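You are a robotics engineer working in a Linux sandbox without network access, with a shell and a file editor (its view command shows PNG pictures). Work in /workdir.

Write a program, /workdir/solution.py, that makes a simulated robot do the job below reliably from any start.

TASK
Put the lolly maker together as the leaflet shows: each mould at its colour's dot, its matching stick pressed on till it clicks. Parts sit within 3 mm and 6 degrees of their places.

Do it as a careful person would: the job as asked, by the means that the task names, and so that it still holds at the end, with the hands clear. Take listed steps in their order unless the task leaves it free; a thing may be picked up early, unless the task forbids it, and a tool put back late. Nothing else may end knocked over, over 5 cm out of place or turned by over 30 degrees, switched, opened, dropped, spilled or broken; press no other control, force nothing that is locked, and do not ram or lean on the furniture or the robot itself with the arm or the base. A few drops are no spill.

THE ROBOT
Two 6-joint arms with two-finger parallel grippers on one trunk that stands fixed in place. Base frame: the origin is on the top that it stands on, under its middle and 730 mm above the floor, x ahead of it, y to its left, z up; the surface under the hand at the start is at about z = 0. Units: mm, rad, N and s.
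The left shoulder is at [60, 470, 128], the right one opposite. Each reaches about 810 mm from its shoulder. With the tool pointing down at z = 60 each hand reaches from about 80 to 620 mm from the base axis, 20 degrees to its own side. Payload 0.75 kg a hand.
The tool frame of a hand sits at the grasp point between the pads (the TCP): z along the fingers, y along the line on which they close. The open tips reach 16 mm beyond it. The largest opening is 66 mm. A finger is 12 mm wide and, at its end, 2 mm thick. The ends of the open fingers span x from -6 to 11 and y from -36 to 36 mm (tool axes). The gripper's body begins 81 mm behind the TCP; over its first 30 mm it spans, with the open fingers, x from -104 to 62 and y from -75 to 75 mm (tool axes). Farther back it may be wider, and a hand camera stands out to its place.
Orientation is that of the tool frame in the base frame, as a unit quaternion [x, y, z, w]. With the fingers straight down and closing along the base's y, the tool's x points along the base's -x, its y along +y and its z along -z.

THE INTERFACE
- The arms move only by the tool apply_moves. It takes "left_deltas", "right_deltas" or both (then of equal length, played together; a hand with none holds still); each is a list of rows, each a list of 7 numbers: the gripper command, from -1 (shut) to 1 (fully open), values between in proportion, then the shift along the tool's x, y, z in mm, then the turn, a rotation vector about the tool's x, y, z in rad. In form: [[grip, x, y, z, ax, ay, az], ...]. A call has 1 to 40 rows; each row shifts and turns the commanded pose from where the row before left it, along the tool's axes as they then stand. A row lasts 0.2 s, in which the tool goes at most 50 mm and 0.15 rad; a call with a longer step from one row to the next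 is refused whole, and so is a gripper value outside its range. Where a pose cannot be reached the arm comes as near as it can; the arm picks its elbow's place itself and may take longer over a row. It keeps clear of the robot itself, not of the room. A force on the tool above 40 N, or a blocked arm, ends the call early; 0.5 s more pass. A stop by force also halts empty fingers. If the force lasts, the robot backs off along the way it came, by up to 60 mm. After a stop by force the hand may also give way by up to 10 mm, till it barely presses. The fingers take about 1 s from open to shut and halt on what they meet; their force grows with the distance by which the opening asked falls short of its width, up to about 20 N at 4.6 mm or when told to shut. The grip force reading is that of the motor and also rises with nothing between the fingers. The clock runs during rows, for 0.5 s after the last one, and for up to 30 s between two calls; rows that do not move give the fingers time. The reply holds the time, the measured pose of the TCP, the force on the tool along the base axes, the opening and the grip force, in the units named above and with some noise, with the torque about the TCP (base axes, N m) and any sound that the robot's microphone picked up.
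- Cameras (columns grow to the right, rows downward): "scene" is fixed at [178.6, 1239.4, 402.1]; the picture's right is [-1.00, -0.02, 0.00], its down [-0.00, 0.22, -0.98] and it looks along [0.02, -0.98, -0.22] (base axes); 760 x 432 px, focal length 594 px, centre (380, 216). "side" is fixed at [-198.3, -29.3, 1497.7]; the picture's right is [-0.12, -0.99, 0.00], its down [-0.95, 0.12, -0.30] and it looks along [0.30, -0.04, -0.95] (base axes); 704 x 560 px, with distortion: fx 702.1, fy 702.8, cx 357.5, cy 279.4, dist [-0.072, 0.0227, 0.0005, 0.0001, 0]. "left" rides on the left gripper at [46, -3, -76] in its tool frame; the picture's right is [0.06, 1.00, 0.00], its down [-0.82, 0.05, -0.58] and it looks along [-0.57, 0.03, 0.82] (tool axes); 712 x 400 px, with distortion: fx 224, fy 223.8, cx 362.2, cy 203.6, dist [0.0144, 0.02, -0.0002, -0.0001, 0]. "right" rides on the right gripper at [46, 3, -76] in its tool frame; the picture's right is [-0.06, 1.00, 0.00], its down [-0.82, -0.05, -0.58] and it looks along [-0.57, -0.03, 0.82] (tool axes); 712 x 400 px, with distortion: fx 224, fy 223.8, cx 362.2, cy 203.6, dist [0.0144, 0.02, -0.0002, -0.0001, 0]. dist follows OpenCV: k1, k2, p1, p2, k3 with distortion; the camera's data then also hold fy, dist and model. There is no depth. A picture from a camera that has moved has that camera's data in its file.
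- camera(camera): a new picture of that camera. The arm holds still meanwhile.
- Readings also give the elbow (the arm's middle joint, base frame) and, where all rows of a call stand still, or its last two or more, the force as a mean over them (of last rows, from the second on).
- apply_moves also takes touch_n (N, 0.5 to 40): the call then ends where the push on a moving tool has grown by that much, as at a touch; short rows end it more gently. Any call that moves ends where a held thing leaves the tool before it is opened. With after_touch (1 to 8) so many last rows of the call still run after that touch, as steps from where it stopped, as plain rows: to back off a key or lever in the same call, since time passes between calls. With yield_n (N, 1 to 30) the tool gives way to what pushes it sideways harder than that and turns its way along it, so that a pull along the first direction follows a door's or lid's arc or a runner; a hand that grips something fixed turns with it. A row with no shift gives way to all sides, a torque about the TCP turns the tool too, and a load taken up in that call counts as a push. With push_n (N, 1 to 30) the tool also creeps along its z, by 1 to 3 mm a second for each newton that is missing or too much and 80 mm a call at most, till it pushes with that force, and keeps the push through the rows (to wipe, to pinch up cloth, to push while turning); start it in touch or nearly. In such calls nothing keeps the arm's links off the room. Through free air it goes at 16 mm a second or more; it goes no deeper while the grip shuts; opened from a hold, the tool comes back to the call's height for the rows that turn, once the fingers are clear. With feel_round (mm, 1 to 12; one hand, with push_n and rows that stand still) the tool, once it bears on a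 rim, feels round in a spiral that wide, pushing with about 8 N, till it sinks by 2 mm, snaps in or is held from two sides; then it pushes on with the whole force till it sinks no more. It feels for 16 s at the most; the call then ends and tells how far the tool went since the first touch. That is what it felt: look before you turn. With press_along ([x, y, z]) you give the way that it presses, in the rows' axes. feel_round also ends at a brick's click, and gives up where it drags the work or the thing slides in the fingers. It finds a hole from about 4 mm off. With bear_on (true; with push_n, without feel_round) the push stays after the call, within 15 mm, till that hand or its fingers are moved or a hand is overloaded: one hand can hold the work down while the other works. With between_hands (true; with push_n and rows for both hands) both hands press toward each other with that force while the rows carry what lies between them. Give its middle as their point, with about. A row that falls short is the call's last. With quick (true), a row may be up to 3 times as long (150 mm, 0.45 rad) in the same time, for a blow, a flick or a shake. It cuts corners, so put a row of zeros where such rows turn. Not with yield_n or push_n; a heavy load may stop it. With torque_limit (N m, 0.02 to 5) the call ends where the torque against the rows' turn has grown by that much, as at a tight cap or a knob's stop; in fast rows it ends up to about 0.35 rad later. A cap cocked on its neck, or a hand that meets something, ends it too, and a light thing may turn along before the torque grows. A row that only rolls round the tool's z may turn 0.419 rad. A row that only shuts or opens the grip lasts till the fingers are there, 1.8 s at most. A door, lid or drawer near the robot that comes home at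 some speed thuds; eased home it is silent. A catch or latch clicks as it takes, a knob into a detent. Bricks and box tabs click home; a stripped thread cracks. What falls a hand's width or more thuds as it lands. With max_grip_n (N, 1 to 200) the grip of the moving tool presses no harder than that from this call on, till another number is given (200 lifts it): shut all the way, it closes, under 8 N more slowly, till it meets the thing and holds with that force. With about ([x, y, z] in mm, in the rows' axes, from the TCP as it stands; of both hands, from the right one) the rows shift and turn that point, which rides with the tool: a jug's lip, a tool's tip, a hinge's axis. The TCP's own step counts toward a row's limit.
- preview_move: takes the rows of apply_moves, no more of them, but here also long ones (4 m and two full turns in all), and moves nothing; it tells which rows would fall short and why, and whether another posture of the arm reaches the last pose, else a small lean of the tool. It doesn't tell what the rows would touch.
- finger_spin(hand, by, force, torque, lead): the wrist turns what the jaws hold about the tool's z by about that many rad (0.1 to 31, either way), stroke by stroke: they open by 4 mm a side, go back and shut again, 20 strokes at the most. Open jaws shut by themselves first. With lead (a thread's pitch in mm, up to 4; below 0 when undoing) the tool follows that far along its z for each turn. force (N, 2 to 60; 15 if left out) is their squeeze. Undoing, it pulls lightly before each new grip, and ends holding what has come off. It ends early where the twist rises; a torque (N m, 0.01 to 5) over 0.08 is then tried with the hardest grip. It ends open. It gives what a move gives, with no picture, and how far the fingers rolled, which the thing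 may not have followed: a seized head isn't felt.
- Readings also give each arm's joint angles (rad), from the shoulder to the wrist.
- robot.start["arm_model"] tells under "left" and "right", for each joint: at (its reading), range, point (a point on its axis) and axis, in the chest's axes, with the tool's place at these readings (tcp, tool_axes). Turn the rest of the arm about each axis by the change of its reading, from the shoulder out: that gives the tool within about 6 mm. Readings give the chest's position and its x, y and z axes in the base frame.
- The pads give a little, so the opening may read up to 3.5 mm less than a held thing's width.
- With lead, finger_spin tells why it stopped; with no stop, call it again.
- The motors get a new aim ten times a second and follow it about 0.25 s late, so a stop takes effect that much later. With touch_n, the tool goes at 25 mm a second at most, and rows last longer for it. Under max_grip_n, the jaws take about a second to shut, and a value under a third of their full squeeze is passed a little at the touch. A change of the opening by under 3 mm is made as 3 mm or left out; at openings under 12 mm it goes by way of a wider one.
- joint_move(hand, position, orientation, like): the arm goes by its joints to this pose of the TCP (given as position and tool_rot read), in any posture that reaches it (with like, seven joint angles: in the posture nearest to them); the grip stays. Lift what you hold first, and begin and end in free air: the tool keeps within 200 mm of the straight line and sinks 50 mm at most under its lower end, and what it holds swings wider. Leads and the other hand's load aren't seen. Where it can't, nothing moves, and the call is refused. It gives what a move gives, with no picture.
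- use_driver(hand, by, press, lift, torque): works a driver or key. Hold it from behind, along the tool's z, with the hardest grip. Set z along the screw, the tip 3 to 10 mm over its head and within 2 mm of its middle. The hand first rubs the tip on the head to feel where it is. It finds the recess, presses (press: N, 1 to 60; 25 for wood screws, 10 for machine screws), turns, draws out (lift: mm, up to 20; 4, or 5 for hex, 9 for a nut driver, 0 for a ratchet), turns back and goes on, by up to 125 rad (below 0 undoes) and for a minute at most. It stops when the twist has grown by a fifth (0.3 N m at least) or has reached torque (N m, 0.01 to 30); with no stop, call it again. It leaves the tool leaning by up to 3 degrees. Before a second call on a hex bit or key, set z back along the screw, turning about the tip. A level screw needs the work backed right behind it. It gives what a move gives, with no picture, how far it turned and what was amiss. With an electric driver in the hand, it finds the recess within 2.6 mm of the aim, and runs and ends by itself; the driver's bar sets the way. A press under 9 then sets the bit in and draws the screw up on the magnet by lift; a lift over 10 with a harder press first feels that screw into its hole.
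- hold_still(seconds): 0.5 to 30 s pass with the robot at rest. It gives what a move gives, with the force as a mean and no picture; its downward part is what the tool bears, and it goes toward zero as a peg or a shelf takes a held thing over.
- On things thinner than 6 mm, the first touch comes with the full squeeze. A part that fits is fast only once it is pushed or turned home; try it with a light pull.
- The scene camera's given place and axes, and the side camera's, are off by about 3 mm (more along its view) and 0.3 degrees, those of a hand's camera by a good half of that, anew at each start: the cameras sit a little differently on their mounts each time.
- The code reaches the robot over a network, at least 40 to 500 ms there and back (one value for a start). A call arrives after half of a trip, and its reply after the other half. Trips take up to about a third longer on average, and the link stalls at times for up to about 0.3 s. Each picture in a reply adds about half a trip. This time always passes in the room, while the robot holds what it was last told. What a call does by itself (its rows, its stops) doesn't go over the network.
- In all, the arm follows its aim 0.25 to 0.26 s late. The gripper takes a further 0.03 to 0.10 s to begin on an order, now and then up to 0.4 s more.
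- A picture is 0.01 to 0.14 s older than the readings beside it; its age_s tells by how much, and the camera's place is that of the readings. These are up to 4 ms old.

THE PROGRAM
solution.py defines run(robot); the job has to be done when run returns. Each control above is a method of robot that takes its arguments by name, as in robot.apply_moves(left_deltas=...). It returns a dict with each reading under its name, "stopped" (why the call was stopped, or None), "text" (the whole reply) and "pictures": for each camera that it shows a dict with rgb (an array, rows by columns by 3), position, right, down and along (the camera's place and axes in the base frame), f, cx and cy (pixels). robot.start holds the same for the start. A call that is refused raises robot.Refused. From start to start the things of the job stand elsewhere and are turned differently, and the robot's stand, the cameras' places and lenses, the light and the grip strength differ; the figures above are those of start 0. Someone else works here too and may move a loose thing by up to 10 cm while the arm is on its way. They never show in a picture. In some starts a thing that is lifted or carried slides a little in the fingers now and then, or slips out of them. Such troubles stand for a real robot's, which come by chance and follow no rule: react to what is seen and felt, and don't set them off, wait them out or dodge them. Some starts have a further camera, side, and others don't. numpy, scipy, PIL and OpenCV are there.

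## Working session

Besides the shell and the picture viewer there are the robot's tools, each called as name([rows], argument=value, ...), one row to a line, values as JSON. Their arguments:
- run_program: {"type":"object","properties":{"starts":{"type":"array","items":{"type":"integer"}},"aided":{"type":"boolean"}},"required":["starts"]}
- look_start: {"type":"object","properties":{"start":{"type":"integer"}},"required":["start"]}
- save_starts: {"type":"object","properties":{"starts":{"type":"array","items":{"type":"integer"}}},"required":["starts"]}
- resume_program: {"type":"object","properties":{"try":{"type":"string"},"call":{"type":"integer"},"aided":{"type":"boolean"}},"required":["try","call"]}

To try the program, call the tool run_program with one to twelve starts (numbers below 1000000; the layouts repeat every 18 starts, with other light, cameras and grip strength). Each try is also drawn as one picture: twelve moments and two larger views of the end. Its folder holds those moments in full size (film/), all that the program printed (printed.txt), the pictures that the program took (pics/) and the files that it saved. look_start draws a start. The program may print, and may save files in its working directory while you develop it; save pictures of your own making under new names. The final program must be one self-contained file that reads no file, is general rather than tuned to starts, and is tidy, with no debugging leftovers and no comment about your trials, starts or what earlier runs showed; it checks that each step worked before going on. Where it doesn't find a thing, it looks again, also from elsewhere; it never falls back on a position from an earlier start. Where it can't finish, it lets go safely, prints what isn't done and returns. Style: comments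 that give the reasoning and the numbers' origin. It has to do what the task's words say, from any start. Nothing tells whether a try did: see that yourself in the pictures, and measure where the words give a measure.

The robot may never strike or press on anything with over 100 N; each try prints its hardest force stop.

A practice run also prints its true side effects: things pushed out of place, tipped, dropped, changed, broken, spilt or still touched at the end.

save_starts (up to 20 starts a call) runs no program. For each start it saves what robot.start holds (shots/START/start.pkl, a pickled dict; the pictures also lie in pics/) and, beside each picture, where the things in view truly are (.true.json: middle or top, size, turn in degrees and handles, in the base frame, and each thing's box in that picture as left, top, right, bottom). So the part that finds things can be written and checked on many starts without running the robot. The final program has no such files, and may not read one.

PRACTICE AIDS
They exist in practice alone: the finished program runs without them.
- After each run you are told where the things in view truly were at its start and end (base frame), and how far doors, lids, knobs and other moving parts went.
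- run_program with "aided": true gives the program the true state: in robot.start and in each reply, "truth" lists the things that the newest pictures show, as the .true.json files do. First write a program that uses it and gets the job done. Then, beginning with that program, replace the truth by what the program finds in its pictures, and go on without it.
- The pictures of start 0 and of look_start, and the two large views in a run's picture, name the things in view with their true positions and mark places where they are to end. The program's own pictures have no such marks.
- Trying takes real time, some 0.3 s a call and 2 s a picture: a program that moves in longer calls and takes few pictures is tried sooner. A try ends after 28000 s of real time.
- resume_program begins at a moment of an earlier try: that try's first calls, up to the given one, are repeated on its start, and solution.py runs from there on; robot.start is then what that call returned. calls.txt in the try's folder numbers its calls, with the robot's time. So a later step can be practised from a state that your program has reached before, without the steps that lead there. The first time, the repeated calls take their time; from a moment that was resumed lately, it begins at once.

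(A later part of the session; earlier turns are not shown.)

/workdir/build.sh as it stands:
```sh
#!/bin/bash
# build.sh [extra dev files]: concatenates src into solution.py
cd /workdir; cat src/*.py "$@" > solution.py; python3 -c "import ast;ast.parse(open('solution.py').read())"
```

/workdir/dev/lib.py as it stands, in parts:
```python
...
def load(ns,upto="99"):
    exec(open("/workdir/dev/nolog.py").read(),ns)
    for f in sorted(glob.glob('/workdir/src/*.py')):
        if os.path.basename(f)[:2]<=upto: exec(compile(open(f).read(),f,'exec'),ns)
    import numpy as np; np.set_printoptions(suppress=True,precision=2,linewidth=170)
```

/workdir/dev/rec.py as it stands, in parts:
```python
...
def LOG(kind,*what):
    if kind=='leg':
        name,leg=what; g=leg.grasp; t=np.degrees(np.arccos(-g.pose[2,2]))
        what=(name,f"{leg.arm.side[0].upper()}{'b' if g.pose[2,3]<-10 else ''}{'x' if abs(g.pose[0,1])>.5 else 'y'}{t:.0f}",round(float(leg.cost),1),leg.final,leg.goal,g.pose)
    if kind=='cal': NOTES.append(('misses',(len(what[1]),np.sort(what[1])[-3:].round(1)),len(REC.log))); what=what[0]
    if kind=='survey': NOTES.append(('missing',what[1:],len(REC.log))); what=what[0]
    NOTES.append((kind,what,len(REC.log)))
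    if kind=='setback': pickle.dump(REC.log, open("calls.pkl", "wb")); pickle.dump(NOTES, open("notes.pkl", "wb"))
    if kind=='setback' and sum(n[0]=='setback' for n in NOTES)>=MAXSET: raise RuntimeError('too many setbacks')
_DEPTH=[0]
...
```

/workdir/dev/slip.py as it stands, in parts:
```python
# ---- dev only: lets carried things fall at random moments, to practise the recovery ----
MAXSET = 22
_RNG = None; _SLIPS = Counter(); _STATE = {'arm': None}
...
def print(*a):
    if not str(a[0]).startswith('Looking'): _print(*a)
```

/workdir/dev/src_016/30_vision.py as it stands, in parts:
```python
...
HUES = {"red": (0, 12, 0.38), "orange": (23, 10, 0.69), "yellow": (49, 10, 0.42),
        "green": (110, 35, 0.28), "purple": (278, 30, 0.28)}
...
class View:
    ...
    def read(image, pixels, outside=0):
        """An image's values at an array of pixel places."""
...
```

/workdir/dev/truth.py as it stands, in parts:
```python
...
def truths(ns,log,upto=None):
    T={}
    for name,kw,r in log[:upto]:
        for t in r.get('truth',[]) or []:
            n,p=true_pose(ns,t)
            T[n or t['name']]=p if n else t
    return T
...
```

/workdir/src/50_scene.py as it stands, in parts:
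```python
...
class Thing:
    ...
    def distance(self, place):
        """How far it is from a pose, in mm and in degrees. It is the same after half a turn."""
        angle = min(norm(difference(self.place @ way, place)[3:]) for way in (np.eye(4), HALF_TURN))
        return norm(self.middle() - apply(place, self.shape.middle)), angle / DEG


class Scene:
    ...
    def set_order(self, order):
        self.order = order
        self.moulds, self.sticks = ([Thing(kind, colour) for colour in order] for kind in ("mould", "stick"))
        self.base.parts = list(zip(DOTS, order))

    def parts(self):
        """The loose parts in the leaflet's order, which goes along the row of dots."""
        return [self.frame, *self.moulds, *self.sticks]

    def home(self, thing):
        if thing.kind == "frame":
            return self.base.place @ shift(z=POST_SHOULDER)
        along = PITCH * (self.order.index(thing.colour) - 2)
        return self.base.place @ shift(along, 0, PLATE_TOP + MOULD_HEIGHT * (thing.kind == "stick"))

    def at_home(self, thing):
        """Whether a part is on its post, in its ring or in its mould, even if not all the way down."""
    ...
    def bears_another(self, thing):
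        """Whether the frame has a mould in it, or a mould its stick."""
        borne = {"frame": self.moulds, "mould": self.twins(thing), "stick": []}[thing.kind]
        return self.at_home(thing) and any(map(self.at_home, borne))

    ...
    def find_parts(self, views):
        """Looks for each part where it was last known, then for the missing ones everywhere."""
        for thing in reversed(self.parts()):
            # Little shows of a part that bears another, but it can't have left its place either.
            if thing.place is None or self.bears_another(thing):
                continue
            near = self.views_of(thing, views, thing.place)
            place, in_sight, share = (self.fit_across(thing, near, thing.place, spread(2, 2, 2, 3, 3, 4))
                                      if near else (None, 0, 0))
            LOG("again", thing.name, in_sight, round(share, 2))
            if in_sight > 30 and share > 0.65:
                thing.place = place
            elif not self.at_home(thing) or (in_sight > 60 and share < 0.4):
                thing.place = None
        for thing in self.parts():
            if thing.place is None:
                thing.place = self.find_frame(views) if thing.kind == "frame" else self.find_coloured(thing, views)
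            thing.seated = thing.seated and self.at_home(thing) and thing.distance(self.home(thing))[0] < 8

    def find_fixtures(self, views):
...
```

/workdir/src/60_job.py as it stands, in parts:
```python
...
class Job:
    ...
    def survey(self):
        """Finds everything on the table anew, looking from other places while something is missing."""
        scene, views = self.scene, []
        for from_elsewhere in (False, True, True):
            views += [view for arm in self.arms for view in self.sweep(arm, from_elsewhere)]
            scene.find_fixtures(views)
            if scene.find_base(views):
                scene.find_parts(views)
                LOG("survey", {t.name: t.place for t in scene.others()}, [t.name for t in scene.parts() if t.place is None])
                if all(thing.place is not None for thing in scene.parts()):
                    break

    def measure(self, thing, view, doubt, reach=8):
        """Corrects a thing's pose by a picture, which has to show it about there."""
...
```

```bash
cd /workdir && python3 dev/p2.py runs/016_start16 16 2>&1 | cut -c1-260; python3 - <<'EOF'
import cv2; a=cv2.imread('/workdir/v/t.png'); cv2.imwrite('/workdir/v/t.png',cv2.resize(a,None,fx=.7,fy=.7,interpolation=cv2.INTER_AREA))
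EOF
```

```text
red stick home fit 70 0.24 [-5.61 -4.53  0.95 -0.12  0.17  0.06] [(1357, 27.0, 0.07), (1353, 16.0, 0.0), (1382, 26.0, 0.58), (1355, 1.0, 0.0), (1378, 0.0, 0.0)]
found red stick 5 0
found bb:1.0/0 ff:2.0/0 rm:4.0/12 om:1.0/3 ym:0.3/2 gm:2.0/3 pm:0.5/1 red stick:NONE os:0.4/0 ys:0.6/1 gs:0.8/0 ps:1.4/6
```

View /workdir/v/t.png

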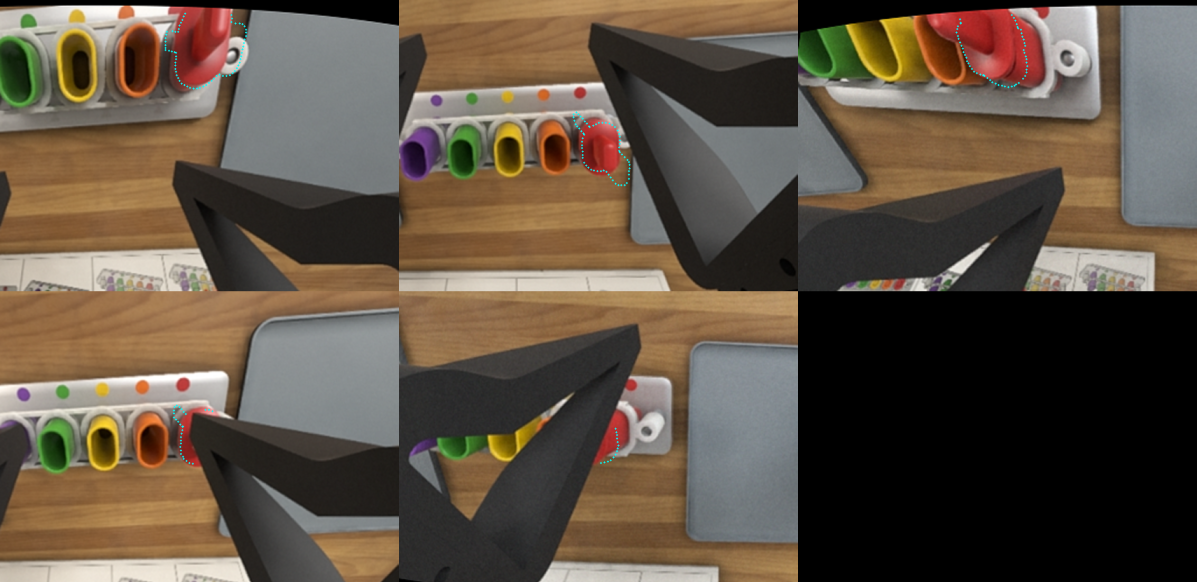

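```bash
cd /workdir && cat > dev/s4.py <<'EOF'
import sys,pickle,glob; sys.path.insert(0,'dev'); import numpy as np,lib; lib.load(globals(),'50')
R={'stick':[],'mould':[],'frame':[]}
for d in [d for a in sys.argv[1:] for d in sorted(glob.glob(f'runs/{a}*'))]:
    notes=pickle.load(open(d+'/notes.pkl','rb'))
    for k,w,i in notes:
        if k!='survey': continue
        sc=Scene(); sc.set_order(tuple(HUES))
        for t in [sc.base]+sc.parts(): t.place=w.get(t.name)
        for t in sc.parts():
            if sc.at_home(t) and not sc.bears_another(t):
                dd,a=t.distance(sc.home(t)); R[t.kind].append((dd,a,np.degrees(np.arccos(min(1,t.place[2,2]))),d[5:],i,t.name))
for k,r in R.items():
    a=np.array([x[:3] for x in r]); print(k,len(r),np.percentile(a,[50,90,97,100],axis=0).round(1).tolist())
    seen=set()
    for x in r:
        if (x[0]>4.5 or x[2]>5) and (x[3],x[5]) not in seen: seen.add((x[3],x[5])); print('  ',np.round(x[:3],1),x[3:])
EOF
python3 dev/s4.py 014 015 016
```

```text
stick 124 [[1.3, 1.7, 1.1], [2.5, 4.0, 2.3], [4.2, 7.1, 6.1], [10.4, 14.0, 13.9]]
   [4.5 6.9 5.7] ('016_start11', 1741, 'red stick')
   [10.4 14.  13.9] ('016_start16', 1468, 'red stick')
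mould 194 [[1.8, 2.5, 2.2], [2.7, 5.1, 4.9], [3.4, 9.8, 9.0], [4.2, 10.6, 10.4]]
   [2.1 5.7 5.7] ('015_start5', 764, 'purple mould')
   [ 2.4 10.4 10. ] ('016_start11', 1329, 'purple mould')
   [2.1 5.  5. ] ('016_start11', 1460, 'yellow mould')
   [1.9 5.2 5.1] ('016_start12', 481, 'red mould')
   [ 1.7 10.6 10.4] ('016_start15', 560, 'purple mould')
   [2.9 5.3 5.2] ('016_start16', 1155, 'orange mould')
frame 11 [[1.3, 1.5, 1.5], [1.7, 1.7, 1.7], [1.9, 2.0, 2.0], [1.9, 2.1, 2.1]]
```

```bash
cd /workdir && python3 - <<'EOF'
def sub(f,a,b,n=1):
    s=open(f).read(); assert s.count(a)==n,(f,a,s.count(a)); open(f,'w').write(s.replace(a,b))
sub('src/50_scene.py','''            thing.seated = thing.seated and self.at_home(thing) and thing.distance(self.home(thing))[0] < 8
''','''
    def review(self):
        """Notes which parts have left their places, by more than a look from afar can be off."""
        for thing in self.parts():
            if thing.seated and not self.bears_another(thing):
                distance, angle = thing.distance(self.home(thing)) if self.at_home(thing) else (np.inf, np.inf)
                # A mould that leans in its ring is set straight as its stick is pressed on.
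                thing.seated = distance < 6 and (angle < 8 or thing.kind == "mould")
''')
sub('src/60_job.py','''                if all(thing.place is not None for thing in scene.parts()):
                    break
''','''                if all(thing.place is not None for thing in scene.parts()):
                    break
        scene.review()
''')
EOF
(python3 dev/q1.py 0 1 2 3 4 5 6 7 8 > v/a.txt 2>&1 &  python3 dev/q1.py 9 10 11 12 13 14 15 16 17 > v/b.txt 2>&1; wait); cat v/a.txt v/b.txt | sed -E 's/@-?[0-9]+,-?[0-9]+/@/g; s/\(([0-9]|1[0-9]|2[0-9])\)//g' | cut -c1-330
```

```text
{'frame': 30, 'mould': 202, 'stick': 418}
0 29s ff:Lx0@>Rx0 rm:Ly0 om:Ly15 ym:Ly30 gm:Ly30 pm:Lx0@>Ry0 rs:Rby135(36)@>Ly70>Rx0 os:Ry63>Rx0 ys:Rby135@>Ry63>Rx0 gs:Ry77>Rx0 ps:Rx0
1 30s ff:Lx0@>Rx0 rm:Ly15 om:Ly15 ym:Ly30 gm:Lx0@>Ry0 pm:Lx0@>Ry0 rs:Rby135(31)@>Ly77>Rx0 os:Ry63>Rx0 ys:Ry105(31)@>Ry63>Rx0 gs:Ry77>Rx0 ps:Rby105@>Ry77>Rx0
2 25s ff:Lx0@>Rx0 rm:Ly0 om:Ly30 ym:Ly30 gm:Ly30 pm:Lx0@>Ry0 rs:Rx0 os:Ry70>Rx0 ys:Rby105@>Ry63>Rx0 gs:Ry63>Rx0 ps:Ry57>Rx0
3 24s ff:Lx0 rm:Ly0 om:Ly15 ym:Ly0 gm:Ly15 pm:Ly15 rs:Rby135@>Ly77>Lx0 os:Rby135@>Ly63>Lx0 ys:Rby120@>Ry63>Rx0 gs:Rby75@>Ry70>Rx0 ps:Ry77>Rx0
4 39s ff:Lx0@>Rx0 rm:Ly0 om:Ly15 ym:Ly30 gm:Ly30 pm:Lx0@>Ry0 rs:Rby120@>Ly70>Rx0 os:Rby135@>Ly70>Rx0 ys:Rby105@>Ry63>Rx0 gs:Rby105(31)@>Ry70>Rx0 ps:Rby105@>Ry70>Rx0
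5 30s ff:Lx0@>Rx0 rm:Ly0 om:Ly15 ym:Ry30 gm:Ly30 pm:Lx0@>Ry0 rs:Ry77(31)@>Ly70>Rx0 os:Rby75@>Ry63>Rx0 ys:Ry70>Rx0 gs:Rby135@>Ry70>Rx0 ps:Rx0
6 30s ff:Lx0@>Rx0 rm:Ly0 om:Ly15 ym:Ly30 gm:Ly30 pm:Lx0@>Ry0 red stick unseen os:Rby135(30)@>Ly70>Rx0 ys:Rby90(30)@>Ry63>Rx0 gs:Rby120(30)@>Ry70>Rx0 ps:Ry57>Rx0
7 38s ff:Lx0@>Rx0 rm:Ly0 om:Ly15 ym:Ly30 gm:Lx0@>Ry0 pm:Lx0@>Ry0 rs:Rby90@>Ly70>Rx0 os:Rby135@>Ly70>Rx0 ys:Ry70>Rx0 gs:Rby105@>Ry70>Rx0 ps:Ry77>Rx0
8 31s ff:Lx0@>Rx0 rm:Ly30 om:Lx0@>Ry0 ym:Ry15 gm:Lx0@>Ry0 pm:Lx0@>Ry0 rs:Rby90@>Ly77>Rx0 os:Ry105(31)@>Ry63>Rx0 ys:Rx0 gs:Ry77>Rx0 ps:Ry77>Rx0
{'frame': 30, 'mould': 202, 'stick': 418}
9 35s ff:Lx0@>Rx0 rm:Ry15 om:Ly45 ym:Ry15 gm:Lx0@>Ry0 pm:Lx0@>Ry0 rs:Rby135@>Ry63>Rx0 os:Rby105@>Ry63>Rx0 ys:Ry63>Rx0 gs:Rby90(36)@>Ry63>Rx0 ps:Ry70>Rx0
10 29s ff:Lx15 rm:Ly0 om:Ly30 ym:Ly15 gm:Ly30 pm:Ly30 rs:Rby135@>Ly70>Lx0 os:Ry63>Rx0 ys:Rby75@>Ry63>Rx0 gs:Rby105@>Ry70>Rx0 ps:Rby105@>Ry77>Rx0
11 26s ff:Lx0@>Rx0 rm:Ly0 om:Ly30 ym:Ly30 gm:Ly30 pm:Ry45 rs:Rby90@>Ly70>Rx0 os:Rby105@>Ry63>Rx0 ys:Ry63>Rx0 gs:Ry70>Rx0 ps:Rby90@>Ry70>Rx0
12 34s ff:Lx0@>Rx0 rm:Ly0 om:Ly15 ym:Ly30 gm:Ly30 pm:Ry45 rs:Rby135@>Ly70>Rx0 os:Rby90@>Ry63>Rx0 ys:Ry70>Rx0 gs:Rby105@>Ry70>Rx0 ps:Ry70>Rx0
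13 42s ff:Lx0@>Rx0 rm:Ly15 om:Ly30 ym:Lx0@>Ry0 gm:Lx0@>Ry0 pm:Lx0@>Ry0 rs:Rby75(31)@>Ly70>Rx0 os:Ry63>Rx0 ys:Ry70>Rx0 gs:Rby135@>Ry63>Rx0 ps:Rby90(32)@>Ry63>Rx0
14 31s ff:Lx0@>Rx0 rm:Ly0 om:Ly15 ym:Ly30 gm:Ly30 pm:Ry30 rs:Rby105(40)@>Ly70>Rx0 os:Ry63>Rx0 ys:Ry105(36)@>Ry63>Rx0 gs:Ry70>Rx0 ps:Rby90@>Ry70>Rx0
15 31s ff:Lx0@>Rx0 rm:Ly0 om:Ly15 ym:Ry15 gm:Ly30 pm:Lx0@>Ry0 rs:Rby90(34)@>Ly70>Rx0 os:Ry63>Rx0 ys:Ry70>Rx0 gs:Rby105@>Ry70>Rx0 ps:Rby120@>Ry70>Rx0
16 39s ff:Lx0@>Rx0 rm:Ly0 om:Ly15 ym:Ly30 gm:Ly30 pm:Lx0@>Ry0 rs:Rby105(36)@>Ly70>Rx0 os:Rby90(30)@>Ry63>Rx0 ys:Rby120@>Ry63>Rx0 gs:Ry63>Rx0 ps:Rby105@>Ry70>Rx0
17 30s ff:Lx0@>Rx0 rm:Ly0 om:Ly15 ym:Ry30 gm:Ly30 pm:Lx0@>Ry0 rs:Rby75(34)@>Ly70>Rx0 os:Rby120@>Ly70>Rx0 ys:Ry105(31)@>Ry63>Rx0 gs:Ry90>Rx0 ps:Ry70>Rx0
```

```bash
cd /workdir && sed -i "s/sum(n\[0\]=='setback' for n in NOTES)>=MAXSET/sum(n[0]=='setback' and n[1][0]!='slip' for n in NOTES)>=MAXSET/" dev/rec.py && sed -i 's/^MAXSET = 22/MAXSET = 6/' dev/slip.py && ./build.sh dev/rec.py dev/slip.py
```

```text
(no output)
```

run_program(starts=[11,13,14,9], aided=true)

```text
start 11: the program ran to its end; ended at 1496 s after 1219 calls; force stops 0; side effects: none; picture: runs/017_start11/film.png
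truly, at the start (base frame, mm): lolly maker base middle [280.0, -100.0, 32.0], turned -90.0 degrees; lolly frame middle [404.0, 87.0, 19.0], turned -93.0 degrees; red lolly mould middle [311.0, 178.0, 46.0], turned -90.0 degrees; orange lolly mould middle [148.0, 323.0, 41.0], turned 48.0 degrees; yellow lolly mould middle [159.0, 160.0, 41.0], turned 162.0 degrees; green lolly mould middle [302.0, 247.0, 46.0], turned 34.0 degrees; purple lolly mould middle [238.0, 222.0, 46.0], turned -107.0 degrees; red lolly stick middle [230.0, -420.0, 25.0], turned 41.0 degrees; orange lolly stick middle [230.0, -603.0, 25.0], turned 134.0 degrees; yellow lolly stick middle [420.0, -388.0, 25.0], turned 100.0 degrees; green lolly stick middle [282.0, -326.0, 24.0], turned 29.0 degrees; purple lolly stick middle [315.0, -503.0, 25.0], turned 90.0 degrees; lolly maker parts tray middle [336.0, 233.0, 5.0], turned -90.0 degrees; lolly maker leaflet middle [603.0, -91.0, 133.0], turned -89.0 degrees; lolly maker fittings tray middle [333.0, -454.0, 36.0], turned -89.0 degrees
truly, at the end (base frame, mm): lolly maker base middle [279.0, -100.0, 32.0], turned -90.0 degrees; lolly frame middle [280.0, -100.0, 52.0], turned -90.0 degrees; red lolly mould middle [281.0, -11.0, 57.0], turned 88.0 degrees; orange lolly mould middle [279.0, -56.0, 57.0], turned -90.0 degrees; yellow lolly mould middle [279.0, -100.0, 57.0], turned 91.0 degrees; green lolly mould middle [280.0, -143.0, 57.0], turned 90.0 degrees; purple lolly mould middle [280.0, -188.0, 57.0], turned -89.0 degrees; red lolly stick middle [280.0, -11.0, 88.0], turned 89.0 degrees; orange lolly stick middle [280.0, -56.0, 89.0], turned -90.0 degrees; yellow lolly stick middle [278.0, -100.0, 89.0], turned -90.0 degrees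; green lolly stick middle [279.0, -143.0, 89.0], turned 89.0 degrees; purple lolly stick middle [280.0, -188.0, 90.0], turned -90.0 degrees; lolly maker fittings tray middle [333.0, -454.0, 36.0], turned -89.0 degrees; lolly maker parts tray middle [336.0, 233.0, 5.0], turned -90.0 degrees
The lolly maker is put together.
calls 1220 cpu 114

start 13: the program ran to its end; ended at 2079 s after 1584 calls; force stops 0; side effects: none; picture: runs/017_start13/film.png
truly, at the start (base frame, mm): lolly maker base middle [283.0, -149.0, 32.0], turned -91.0 degrees; lolly frame middle [494.0, 234.0, 19.0], turned 12.0 degrees; red lolly mould middle [318.0, 167.0, 46.0], turned -90.0 degrees; orange lolly mould middle [245.0, 300.0, 46.0], turned -178.0 degrees; yellow lolly mould middle [247.0, 87.0, 46.0], turned 151.0 degrees; green lolly mould middle [317.0, 277.0, 46.0], turned -90.0 degrees; purple lolly mould middle [233.0, 236.0, 46.0], turned -55.0 degrees; red lolly stick middle [264.0, -436.0, 22.0], turned -16.0 degrees; orange lolly stick middle [237.0, -548.0, 25.0], turned -127.0 degrees; yellow lolly stick middle [421.0, -407.0, 25.0], turned -105.0 degrees; green lolly stick middle [213.0, -339.0, 25.0], turned -50.0 degrees; purple lolly stick middle [343.0, -503.0, 25.0], turned -170.0 degrees; lolly maker parts tray middle [343.0, 222.0, 5.0], turned -90.0 degrees; lolly maker leaflet middle [610.0, -89.0, 133.0], turned -92.0 degrees; lolly maker fittings tray middle [330.0, -465.0, 36.0], turned -91.0 degrees
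truly, at the end (base frame, mm): lolly maker base middle [283.0, -149.0, 32.0], turned -91.0 degrees; lolly frame middle [283.0, -149.0, 52.0], turned -91.0 degrees; red lolly mould middle [284.0, -60.0, 57.0], turned -91.0 degrees; orange lolly mould middle [283.0, -105.0, 57.0], turned -90.0 degrees; yellow lolly mould middle [283.0, -149.0, 57.0], turned -91.0 degrees; green lolly mould middle [282.0, -194.0, 57.0], turned 87.0 degrees; purple lolly mould middle [282.0, -237.0, 57.0], turned 88.0 degrees; red lolly stick middle [285.0, -60.0, 88.0], turned -91.0 degrees; orange lolly stick middle [282.0, -105.0, 89.0], turned -91.0 degrees; yellow lolly stick middle [283.0, -149.0, 89.0], turned -90.0 degrees; green lolly stick middle [282.0, -194.0, 89.0], turned -90.0 degrees; purple lolly stick middle [282.0, -237.0, 88.0], turned -91.0 degrees; lolly maker fittings tray middle [330.0, -465.0, 36.0], turned -91.0 degrees; lolly maker parts tray middle [343.0, 222.0, 5.0], turned -90.0 degrees
The lolly maker is put together.
calls 1585 cpu 168

start 14: the program ran to its end; ended at 2119 s after 1402 calls; force stops 0; side effects: none; picture: runs/017_start14/film.png
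truly, at the start (base frame, mm): lolly maker base middle [280.0, -100.0, 32.0], turned -90.0 degrees; lolly frame middle [469.0, 243.0, 19.0], turned -48.0 degrees; red lolly mould middle [305.0, 160.0, 46.0], turned -90.0 degrees; orange lolly mould middle [213.0, 325.0, 46.0], turned 4.0 degrees; yellow lolly mould middle [288.0, 84.0, 46.0], turned 144.0 degrees; green lolly mould middle [305.0, 270.0, 46.0], turned -90.0 degrees; purple lolly mould middle [157.0, 187.0, 41.0], turned 78.0 degrees; red lolly stick middle [209.0, -437.0, 24.0], turned -137.0 degrees; orange lolly stick middle [215.0, -610.0, 20.0], turned -25.0 degrees; yellow lolly stick middle [327.0, -401.0, 25.0], turned 159.0 degrees; green lolly stick middle [142.0, -314.0, 20.0], turned 120.0 degrees; purple lolly stick middle [300.0, -507.0, 25.0], turned 82.0 degrees; lolly maker parts tray middle [330.0, 215.0, 5.0], turned -90.0 degrees; lolly maker leaflet middle [595.0, -100.0, 133.0], turned -90.0 degrees; lolly maker fittings tray middle [309.0, -431.0, 36.0], turned -89.0 degrees
truly, at the end (base frame, mm): lolly maker base middle [280.0, -100.0, 32.0], turned -90.0 degrees; lolly frame middle [280.0, -100.0, 52.0], turned -90.0 degrees; red lolly mould middle [279.0, -11.0, 57.0], turned 91.0 degrees; orange lolly mould middle [279.0, -56.0, 57.0], turned -91.0 degrees; yellow lolly mould middle [280.0, -100.0, 57.0], turned 92.0 degrees; green lolly mould middle [279.0, -144.0, 57.0], turned -90.0 degrees; purple lolly mould middle [279.0, -187.0, 57.0], turned 90.0 degrees; red lolly stick middle [279.0, -11.0, 89.0], turned -89.0 degrees; orange lolly stick middle [279.0, -56.0, 88.0], turned -89.0 degrees; yellow lolly stick middle [279.0, -100.0, 89.0], turned -89.0 degrees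; green lolly stick middle [279.0, -143.0, 89.0], turned -89.0 degrees; purple lolly stick middle [278.0, -187.0, 88.0], turned -90.0 degrees; lolly maker fittings tray middle [310.0, -429.0, 36.0], turned -89.0 degrees; lolly maker parts tray middle [330.0, 215.0, 5.0], turned -90.0 degrees
The lolly maker is put together.
calls 1403 cpu 136

start 9: the program ran to its end; ended at 1796 s after 1328 calls; force stops 0; side effects: none; picture: runs/017_start9/film.png
truly, at the start (base frame, mm): lolly maker base middle [265.0, -240.0, 32.0], turned -87.0 degrees; lolly frame middle [430.0, 212.0, 19.0], turned -53.0 degrees; red lolly mould middle [283.0, 91.0, 46.0], turned 70.0 degrees; orange lolly mould middle [195.0, 315.0, 46.0], turned 31.0 degrees; yellow lolly mould middle [193.0, 74.0, 46.0], turned -91.0 degrees; green lolly mould middle [271.0, 241.0, 46.0], turned 169.0 degrees; purple lolly mould middle [167.0, 192.0, 46.0], turned -21.0 degrees; red lolly stick middle [206.0, -559.0, 26.0], turned 159.0 degrees; orange lolly stick middle [217.0, -666.0, 25.0], turned 19.0 degrees; yellow lolly stick middle [383.0, -454.0, 25.0], turned -40.0 degrees; green lolly stick middle [225.0, -432.0, 25.0], turned -63.0 degrees; purple lolly stick middle [398.0, -577.0, 25.0], turned -22.0 degrees; lolly maker parts tray middle [269.0, 183.0, 5.0], turned -91.0 degrees; lolly maker leaflet middle [537.0, -151.0, 133.0], turned -93.0 degrees; lolly maker fittings tray middle [329.0, -553.0, 36.0], turned -87.0 degrees
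truly, at the end (base frame, mm): lolly maker base middle [265.0, -240.0, 32.0], turned -87.0 degrees; lolly frame middle [264.0, -241.0, 52.0], turned -87.0 degrees; red lolly mould middle [259.0, -152.0, 57.0], turned 93.0 degrees; orange lolly mould middle [261.0, -196.0, 57.0], turned 94.0 degrees; yellow lolly mould middle [263.0, -240.0, 57.0], turned -87.0 degrees; green lolly mould middle [266.0, -284.0, 57.0], turned -88.0 degrees; purple lolly mould middle [268.0, -328.0, 57.0], turned 93.0 degrees; red lolly stick middle [260.0, -152.0, 88.0], turned -87.0 degrees; orange lolly stick middle [261.0, -196.0, 89.0], turned 93.0 degrees; yellow lolly stick middle [264.0, -240.0, 88.0], turned -86.0 degrees; green lolly stick middle [267.0, -284.0, 89.0], turned -87.0 degrees; purple lolly stick middle [269.0, -328.0, 88.0], turned -87.0 degrees; lolly maker fittings tray middle [329.0, -553.0, 36.0], turned -87.0 degrees; lolly maker parts tray middle [269.0, 183.0, 5.0], turned -91.0 degrees; lolly maker leaflet middle [537.0, -151.0, 133.0], turned -93.0 degrees
The lolly maker is put together.
calls 1329 cpu 140
```

```bash
cd /workdir; python3 dev/sum.py 017 | cut -c1-1300; python3 dev/s1.py 017
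```

```text
017_start11 1220  cal19[0.9 1.1 1.2] f:Lx0@>Rx0 rm:Lx0 DROP169[299, 44, 183] rm:Ly75 !!256 the arm is in its own way!! rm:Ry0 om:Ly30 ym:Ly30 gm:Ly30 pm:Ry45 rs:Rby90@ DROP489[115, 17, 89] rs:Ly70>Rx0 os:Rby105@ DROP611[392, -34, 91] os:Ry63>Rx0 ys:Ry63 DROP733[270, -104, 263] ys:Rx0 gs:Ry77 DROP826[244, -173, 183] gs:Ry77>Rx0 ps:Rby105@ DROP951[309, -516, 118] ps:Rby135@>Ry63>Rx0 rs:Rx0 
   => snaps 4 worst 2.2/3  Counter({'thud': 1, 'snap, thud': 1, 'pop': 1}) The lolly maker is put together.
017_start13 1585  f:Lx0@>Rx0 !!138 the frame isn't where it was expected!! f:Lx0@ !!200 there is no clear way!! f:Lx0@ !!284 there is no clear way!! f:Lx0@>Rx15 rm:Ly15 om:Ly30 DROP463[319, 132, 206] om:Ly30 ym:Lx0@>Ry0 gm:Lx0@>Ry0 DROP658[277, -163, 220] gm:Ry45(retry732) pm:Lx0@ DROP767[232, 195, 157] pm:Lx0@>Ry0 rs:Rby90@>Ly70 DROP931[202, -34, 151] rs:Ry63>Rx0 os:Ry63>Rx0 ys:Ry70 !!1122 stopped in row 9 (right hand): the held thing left the tool; the commanded !! ys:Rby120@>Ry63>Rx0 gs:Rby135@>Ry70 DROP1300[286, -200, 231] gs:Rx0 ps:Rby90@ DROP1395[377, -484, 149] ps:Rby120@>Ry70>Rx0 
   => snaps 5 worst 2.0/3  Counter({'thud': 2}) The lolly maker is put together.
017_start14 1403  f:Lx0@>Rx0 DROP146[282, -103, 149] f:Rx0 rm:Lx0 om:Ly15 DROP271[235, 300, 170] om:Ly15 ym:Ly30 DROP376[290, 65, 204] ym:Ly75@>Ry0 gm:Lx0@ DROP509[199, 15, 132] gm:Ry30 !!577 there is no clear way!! gm:Ry90@>Ry60 pm:Ry30 rs:Rby105@>Ly70 DROP803[332, -35, 182] rs:Ry70>Rx0 os:Ry63>Rx0 ys:Rby135@ DROP996[426, -238, 113] ys:Ry63>Rx0 gs:Ry70>Rx0 ps:Rby90@>Ry63 DROP1208[354, -150, 198] ps:Ry105@>Ry63>Rx0 
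   => snaps 5 worst 2.2/2  Counter({'thud': 3}) The lolly maker is put together.
017_start9 1329  f:Lx0@>Rx0 DROP142[284, -171, 149] f:Rx0 rm:Ry30 DROP240[298, 68, 169] rm:Ry15 om:Ly45 ym:Ry15 DROP384[218, 57, 172] ym:Ry0 gm:Lx0@ DROP486[220, 36, 149] gm:Ly30@>Ry0 pm:Lx0@ DROP613[153, -32, 129] pm:Ry0 rs:Rby135@ DROP713[296, -489, 158] rs:Rby120@>Ry63 !!793 there is no clear way!! rs:Ry63>Rx0 os:Rby105@>Ry63 DROP943[208, -139, 215] os:Lby105@>Ry63>Rx0 ys:Ry63>Rx0 gs:Rby90@>Ry63>Rx0 ps:Ry77>Rx0 
   => snaps 5 worst 2.0/2  Counter({'thud': 3}) The lolly maker is put together.
frame 4 pct50/90/100 [[1.6, 0.7, 0.0, 0.0], [1.8, 1.2, 0.0, 0.0], [1.9, 1.2, 0.0, 0.0]]
mould 20 pct50/90/100 [[2.0, 1.5, 1.3, 1.0], [3.4, 3.1, 2.1, 3.0], [3.9, 3.5, 2.2, 5.0]]
    ('017_start11', 367, 'Ly30') [3.5 3.5 0.  5. ]
stick 21 pct50/90/100 [[1.9, 1.6, 1.4, 1.0], [2.6, 2.4, 2.2, 2.2], [2.9, 4.5, 2.4, 3.2]]
    ('017_start11', 1092, 'Rx0') [2.4 4.5 2.2 3.2]
```

```bash
cd /workdir && python3 - <<'EOF'
import pickle
log=pickle.load(open('runs/017_start11/calls.pkl','rb')); n=pickle.load(open('runs/017_start11/notes.pkl','rb'))
print([(i,r['heard']) for i,(a,b,r) in enumerate(log) if r.get('heard')]); print([(i,w[:2]) for k,w,i in n if k=='leg'][-12:])
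print([l for l in log[255][2]['text'].split('\n') if 'reach' in l], log[255][2]['left_joint angles'])
EOF
```

```text
[(169, 'thud'), (568, 'snap'), (692, 'snap'), (733, 'snap, thud'), (909, 'snap'), (1062, 'snap'), (1075, 'pop')]
[(664, ('orange stick', 'Ry63')), (693, ('orange stick', 'Rx0')), (719, ('yellow stick', 'Ry63')), (785, ('yellow stick', 'Rx0')), (812, ('green stick', 'Ry77')), (879, ('green stick', 'Ry77')), (911, ('green stick', 'Rx0')), (937, ('purple stick', 'Rby105')), (1004, ('purple stick', 'Rby135')), (1035, ('purple stick', 'Ry63')), (1064, ('purple stick', 'Rx0')), (1142, ('red stick', 'Rx0'))]
["left hand out of reach, approached as far as the arm can: row 1 (row 1: the arm can't take that pose from this posture; short by 0.0 mm and 0.052 rad)"] [0.909, 0.4, 0.0, 2.096, 2.26, 0.843, -2.613]
```

```bash
cd /workdir && python3 dev/ins.py runs/017_start11 1054 1093 md | cut -c1-150 | grep -v "^10[0-9]* settle"; python3 dev/ins.py runs/017_start11 1142 1168 m | cut -c1-150 | grep -v " settle"; python3 dev/ins.py runs/017_start11 1063 1093 d >/dev/null
```

```text
1054   r rows2 [ 271.9 -195.9  174.6] F[ 0. -1.  6.] o22.7 g21.5  
1055   r rows1 [ 272.3 -195.7  169.5] F[2. 0. 6.] o22.7 g21.9  
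1056   r rows1 [ 272.9 -195.6  162.8] F[1. 1. 6.] o22.7 g21.1  
1057   r rows1 [ 273.4 -195.8  158.1] F[ 2. -2.  6.] o22.7 g20.8  
1058   r rows1 [ 272.6 -196.2  151.2] F[2. 0. 7.] o22.7 g21.3  
1059   r rows1 [ 271.6 -196.2  145.4] F[1. 1. 7.] o22.7 g21.1  
1060   r rows1 [ 272.4 -195.9  139.2] F[ 0. -1.  6.] o22.7 g21.4  
1061   r rows1 [ 272.4 -195.9  139.2] F[ 1. -0.  8.] o22.7 g20.7  
1062   r rows3 [ 272.2 -196.1  139. ] F[-0. -0.  4.] o35.6 g0.2  ['snap']
1063   r rows10 [ 272.1 -263.1  171.4] F[  2.   3. -10.] o35.6 g0.1  
1064 LEG purple stick Rx0 3.1 True
1064   r rows23 [ 275.  -187.9  205.5] F[-5. -8. -3.] o23.6 g0.0  
1065 fit purple stick n45 sh1.00 moved 5.8/0.3 z102.6 -3.9,3.3,3.6 ax2.9 ro0.6
1066   r rows7 [ 273.4 -185.8  153.3] F[2. 0. 6.] o23.6 g0.0  
1067 fit purple stick n55 sh0.91 moved 2.0/4.3 z100.7 -3.7,4.0,1.7 ax5.9 ro4.3
1068   r rows2 [ 269.9 -183.7  144. ] F[ 9. 13.  2.] o23.6 g0.1  
1069   r rows3 [ 269.5 -183.3  136.7] F[2. 1. 6.] o23.6 g0.0  
1070   r rows2 [ 271.2 -184.3  130.1] F[0. 1. 6.] o23.6 g0.1  
1071   r rows2 [ 270.3 -183.3  125.4] F[1. 1. 6.] o23.6 g0.1  
1072   r rows2 [ 271.1 -183.3  122.9] F[0. 1. 6.] o23.6 g0.1  
1073   r rows3 [ 271.2 -183.6  121.5] F[0. 2. 5.] o10.6 g20.7  
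1074 fit purple stick n30 sh0.90 moved 7.4/20.1 z93.5 -4.5,4.6,-5.4 ax16.3 ro15.9
1074 fit base n128 sh1.00 moved 1.5/0.2 z-0.7 -1.7,2.1,-0.7 ax0.1 ro0.1
1075   r rows4 [ 262.8 -185.8  134. ] F[ 4. 13.  1.] o10.6 g20.9  ['pop']
1076   r rows2 [ 263.3 -185.6  134.5] F[-1.  0. -9.] o10.6 g20.6  
1077   r rows1 [ 263.8 -185.3  136.2] F[ -3.   0. -10.] o10.6 g21.3  
1078 fit purple stick n39 sh0.90 moved 2.5/2.2 z111.1 -5.2,5.9,-3.6 ax14.7 ro2.7
1078 fit base n7 sh1.00 moved 0.3/0.2 z-0.7 -1.5,2.3,-0.7 ax0.1 ro0.3
1078 fit orange mould n30 sh0.70 moved 2.2/1.7 z15.2 -2.1,4.0,-0.8 ax0.4 ro1.7
1078 fit yellow mould n28 sh0.89 moved 2.5/2.0 z15.8 -1.7,3.2,-0.2 ax1.3 ro1.1
1078 fit green mould n23 sh0.48 moved 2.0/1.3 z16.5 -1.9,2.1,0.5 ax1.0 ro1.4
1078 fit purple mould n39 sh0.54 moved 0.2/1.2 z15.8 -5.7,1.5,-2.4 ax12.3 ro1.0
1079   r rows3 [ 264.3 -186.1  133.2] F[-1.  2.  7.] o10.6 g20.7  
1080   r rows1 [ 265.8 -186.   130.9] F[-3. -0.  3.] o10.6 g20.8  
1081   r rows1 [ 267.2 -187.2  131.2] F[ -7. -10.  -4.] o10.6 g20.7  
1082   r rows1 [ 267.5 -186.3  131.8] F[ 4. 14. -0.] o10.6 g21.0  
1083   r rows1 [ 266.6 -187.4  132.6] F[ 5. 14.  2.] o10.6 g20.8  
1084   r rows1 [ 266.7 -186.4  133. ] F[ 5. 14.  1.] o10.6 g20.5  
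1085   r rows2 [ 266.4 -186.6  130.8] F[1. 2. 7.] o10.6 g20.9  
1086   r rows2 [ 267.5 -186.4  129. ] F[1. 1. 6.] o10.6 g20.8  
1087   r rows1 [ 266.4 -186.9  125.9] F[0. 1. 6.] o10.6 g20.8  
1088 press True 1.5 [ 0.4 -0.4  2.7] [0.  1.1 6.5]
1088   r rows1 [ 265.6 -187.   125.3] F[-1.  2.  6.] o10.6 g21.3  
1089   r rows3 [ 265.6 -186.9  125.3] F[1. 3. 6.] o23.6 g0.1  
1090   r rows10 [ 237.7 -184.6  193.7] F[ 1.  0. -9.] o23.6 g0.1  
1091 fit purple stick n44 sh0.98 moved 0.4/4.3 z99.8 -1.9,2.2,-0.2 ax5.8 ro4.1
1092 seated 2.4 4.5
1092   r rows11 [ 236.2 -184.7  276.1] F[ 1. -1. -9.] o23.6 g0.1  
1093   r rows8 [195.6 -91.3 223.6] F[-11. -15.  -8.] o65.5 g0.0  
1142 again purple stick 101 0.98
1142 again green stick 141 0.95
1142 again yellow stick 151 0.95
1142 again orange stick 133 0.8
1142 again red stick 81 0.65
1142 missing []
1142 LEG red stick Rx0 7.0 True
1142   l rows4 [299.6 481.3 260. ] F[ 2.  1. -9.] o65.9 g0.0  
1143   r rows20 [282.4 -15.5 198.2] F[-12. -21.  -9.] o24.1 g0.0  
1144 fit red stick n30 sh1.00 moved 3.0/3.7 z100.8 -3.8,1.6,1.8 ax6.8 ro5.1
1145   r rows8 [275.9 -12.  150.7] F[12. 23.  5.] o24.1 g0.1  
1146 fit red stick n35 sh0.94 moved 7.4/2.5 z93.4 -4.2,1.9,-5.6 ax4.9 ro4.0
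1147   r rows4 [274.6  -9.3 137.6] F[2. 4. 6.] o24.1 g0.0  
1148   r rows1 [274.   -9.2 129.7] F[3. 3. 6.] o24.1 g0.0  
1149   r rows2 [272.6  -8.6 121.6] F[1. 3. 6.] o24.1 g0.0  
1150   r rows2 [272.6  -8.6 117.4] F[ 3.  8. 10.] o24.1 g0.1  
1151   r rows2 [272.9  -8.2 116.8] F[ 7. 15. 16.] o24.5 g0.6  
1152   r rows3 [273.5  -9.1 117.2] F[ 6. 14. 16.] o10.4 g20.9  
1153 fit red stick n32 sh0.88 moved 1.9/1.1 z94.0 -4.5,2.2,-4.0 ax5.1 ro4.9
1153 fit base n120 sh1.00 moved 2.6/0.1 z0.1 -3.8,2.0,0.1 ax0.1 ro0.1
1154   r rows4 [269.5 -10.8 128.8] F[ 9. 23.  2.] o10.4 g20.9  
1155   r rows1 [268.7  -9.8 132.7] F[-2. -3. -8.] o10.4 g20.8  
1156   r rows1 [269.5 -10.4 132.4] F[ 8. 22.  2.] o10.4 g21.5  
1157 fit red stick n42 sh0.93 moved 1.6/1.8 z110.6 -5.7,2.2,-2.4 ax2.8 ro1.8
1157 fit base n117 sh1.00 moved 0.8/0.1 z0.1 -4.0,1.2,0.1 ax0.2 ro0.2
1158   r rows1 [269.8 -11.1 127.7] F[ 8. 23.  3.] o10.4 g21.4  
1159   r rows1 [270.8 -11.3 130.1] F[-4. -2. -9.] o10.4 g21.0  
1160   r rows1 [271.7 -11.7 130.1] F[ 2. 11. -1.] o10.4 g21.0  
1161   r rows1 [271.7 -11.7 130.1] F[ 3. 15.  1.] o10.4 g21.3  
1162   r rows1 [271.7 -11.7 130.1] F[ 5. 19.  4.] o10.4 g21.2  
1163   r rows3 [271.9 -12.4 123.6] F[-2.  4.  6.] o10.4 g21.4  
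1164   r rows1 [272.2 -12.2 119.9] F[-3. -1.  4.] o10.4 g21.3  
1165 press True 1.5 [-0.1 -0.1  0.5] [-3.4 -0.6  4.4]
1165   r rows1 [272.  -12.6 117.8] F[-1.  5.  6.] o10.4 g20.8  
1166   r rows3 [277.7 -14.9 117.3] F[-3. -2.  2.] o24.5 g0.1  
1167   r rows14 [277.5 -15.2 191.5] F[-10. -22.  -9.] o24.5 g0.1  
1168 fit red stick n38 sh1.00 moved 1.2/1.7 z97.7 -5.3,1.2,-0.3 ax1.3 ro1.0
1169 seated 0.8 1.6
```

View /workdir/v/t.png

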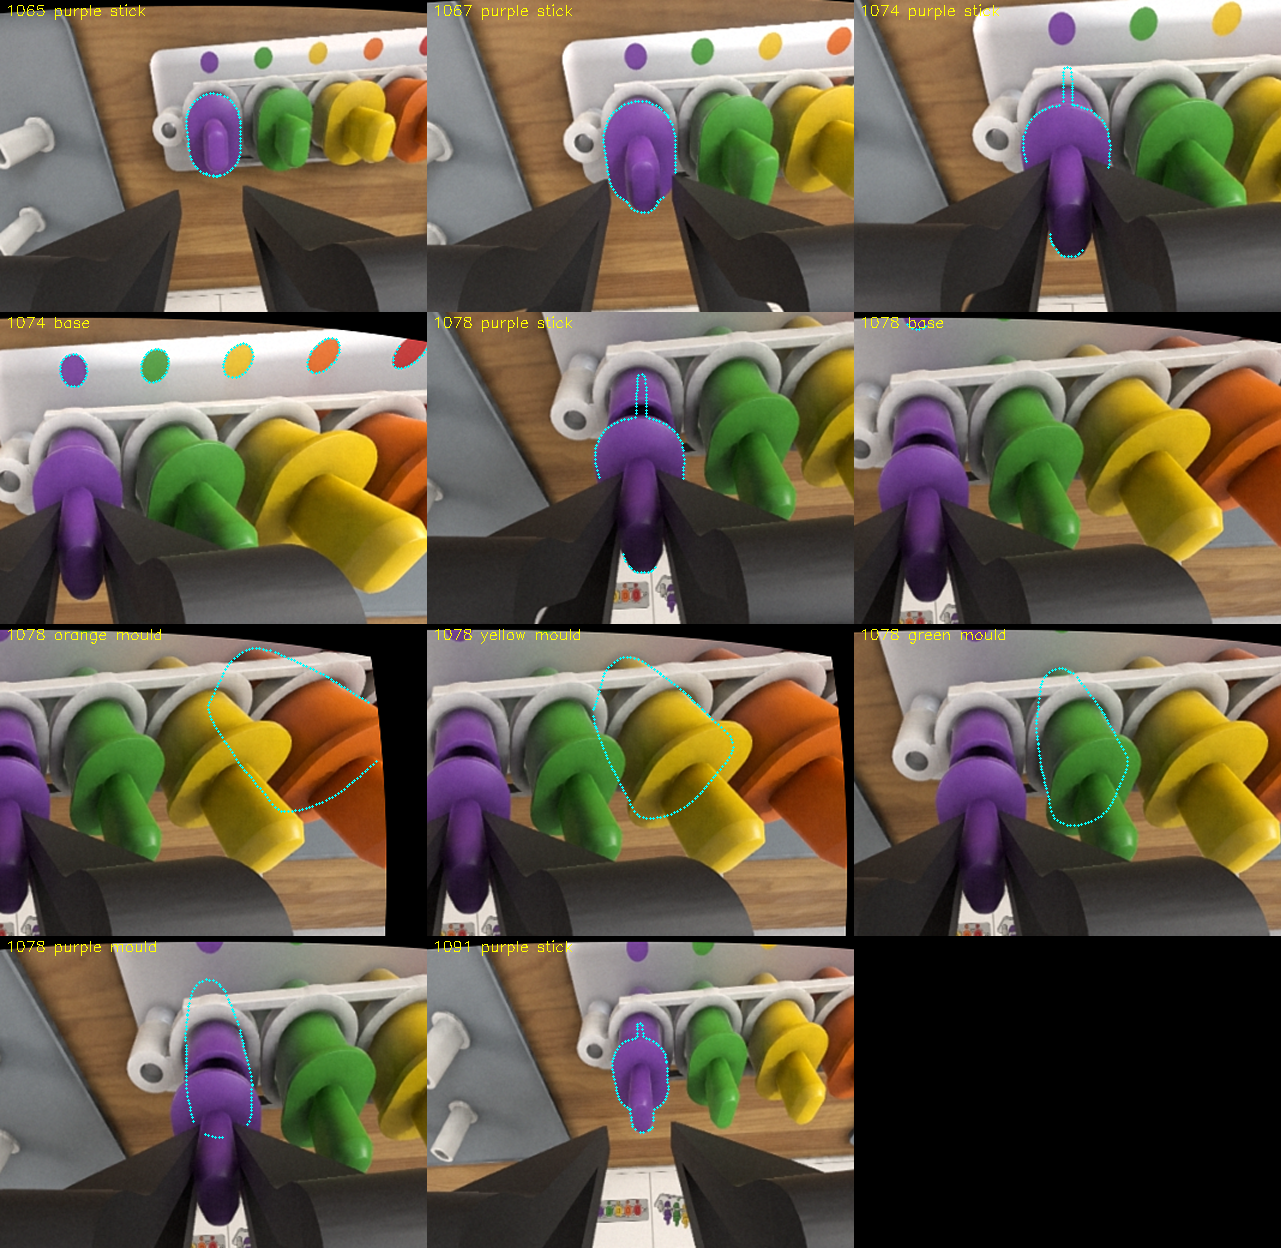

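```bash
cd /workdir && cat > dev/s5.py <<'EOF'
# inside-stick legs: true state before the take vs. the fits
import sys,pickle,glob; sys.path.insert(0,'dev'); import numpy as np,truth,lib; lib.load(globals(),'20'); HUES=('red','orange','yellow','green','purple')
rows=[]
for d in [d for a in sys.argv[1:] for d in sorted(glob.glob(f'runs/{a}*'))]:
    log=pickle.load(open(d+'/calls.pkl','rb')); notes=pickle.load(open(d+'/notes.pkl','rb')); cur=None
    for k,w,i in notes:
        if k=='leg': cur=[w[0],d[5:],i,[]] if 'stick' in w[0] and w[1][1:] in('x0','x15','x30','y0','y15','y30') and w[3] else None; cur and rows.append(cur)
        if k=='fit' and cur and w[0]==cur[0]:
            T=truth.truths(globals(),log[w[5]:w[5]+1])
            if cur[0] in T:
                t=T[cur[0]]; cur[3].append((t[2,3],np.degrees(np.arccos(t[2,2])),w[2][2,3],np.degrees(np.arccos(min(1,w[2][2,2]))),w[3],w[4]))
ins=[r for r in rows if len(r[3])>=4 and 90<r[3][0][0]<125]
A=np.array([r[3][:4] for r in ins]); np.set_printoptions(precision=1,linewidth=200)
print(len(ins),'true z before',np.sort(A[:,0,0]).round().astype(int)); print('true tilt before',np.sort(A[:,0,1]).round().astype(int))
for j,n in enumerate(('standoff','near','gripped','lifted')):
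    print(n,'true tilt',np.percentile(A[:,j,1],[50,90,100]),'fit tilt',np.percentile(A[:,j,3],[50,90,100]),'z err',np.percentile(A[:,j,2]-A[:,j,0],[0,10,50,90,100]),'n',np.percentile(A[:,j,4],[0,50]))
print([(r[1],r[2],np.round(r[3][2][1:4:2]).tolist(),np.round(r[3][3][1:4:2]).tolist()) for r in ins if max(abs(r[3][j][3]-r[3][j][1]) for j in(2,3))>6])
EOF
python3 dev/s5.py 014 015 016 017
```

```text
90 true z before [ 99  99  99  99  99  99  99  99  99  99  99  99  99  99  99 100 100 100 101 101 102 102 103 103 103 103 103 103 104 106 108 113 114 114 115 116 116 116 117 117 117 117 117 118 118 118 118 118 118
 119 119 119 119 119 119 119 119 120 120 120 120 120 120 120 120 120 120 120 120 120 120 120 120 121 121 121 121 121 121 121 121 121 122 122 122 122 123 124 124 125]
true tilt before [ 0  0  0  0  0  0  0  0  0  0  0  0  1  1  1  1  1  1  1  1  1  1  1  1  1  1  1  1  1  1  1  1  1  1  1  1  1  1  1  1  1  1  1  1  1  1  1  1  1  1  1  1  2  2  2  2  2  2  2  2  2  2  2  2  2  2
  2  2  2  2  2  3  3  3  3  3  3  3  3  4  4  5  5  7 15 15 15 18 18 19]
standoff true tilt [ 1.   4.1 19. ] fit tilt [ 1.3  2.4 15.6] z err [-6.6 -1.9 -0.5  2.9  6.2] n [25. 52.]
near true tilt [ 1.   4.1 19. ] fit tilt [ 1.7  4.2 15.2] z err [-5.6 -0.8  0.2  1.2  5.9] n [35. 55.]
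gripped true tilt [ 1.   4.1 18. ] fit tilt [ 1.7  5.6 15.8] z err [-5.8 -0.5  0.6  1.4  3.3] n [28.  40.5]
lifted true tilt [ 1.   3.1 15. ] fit tilt [0.7 1.3 5.4] z err [-3.6 -0.4  0.5  1.7  2.2] n [29. 40.]
[('015_start9', 488, [15.0, 9.0], [5.0, 1.0]), ('015_start9', 568, [15.0, 15.0], [12.0, 5.0]), ('016_start15', 740, [18.0, 8.0], [7.0, 0.0]), ('017_start11', 911, [2.0, 9.0], [6.0, 3.0]), ('017_start11', 1064, [4.0, 16.0], [15.0, 2.0])]
```

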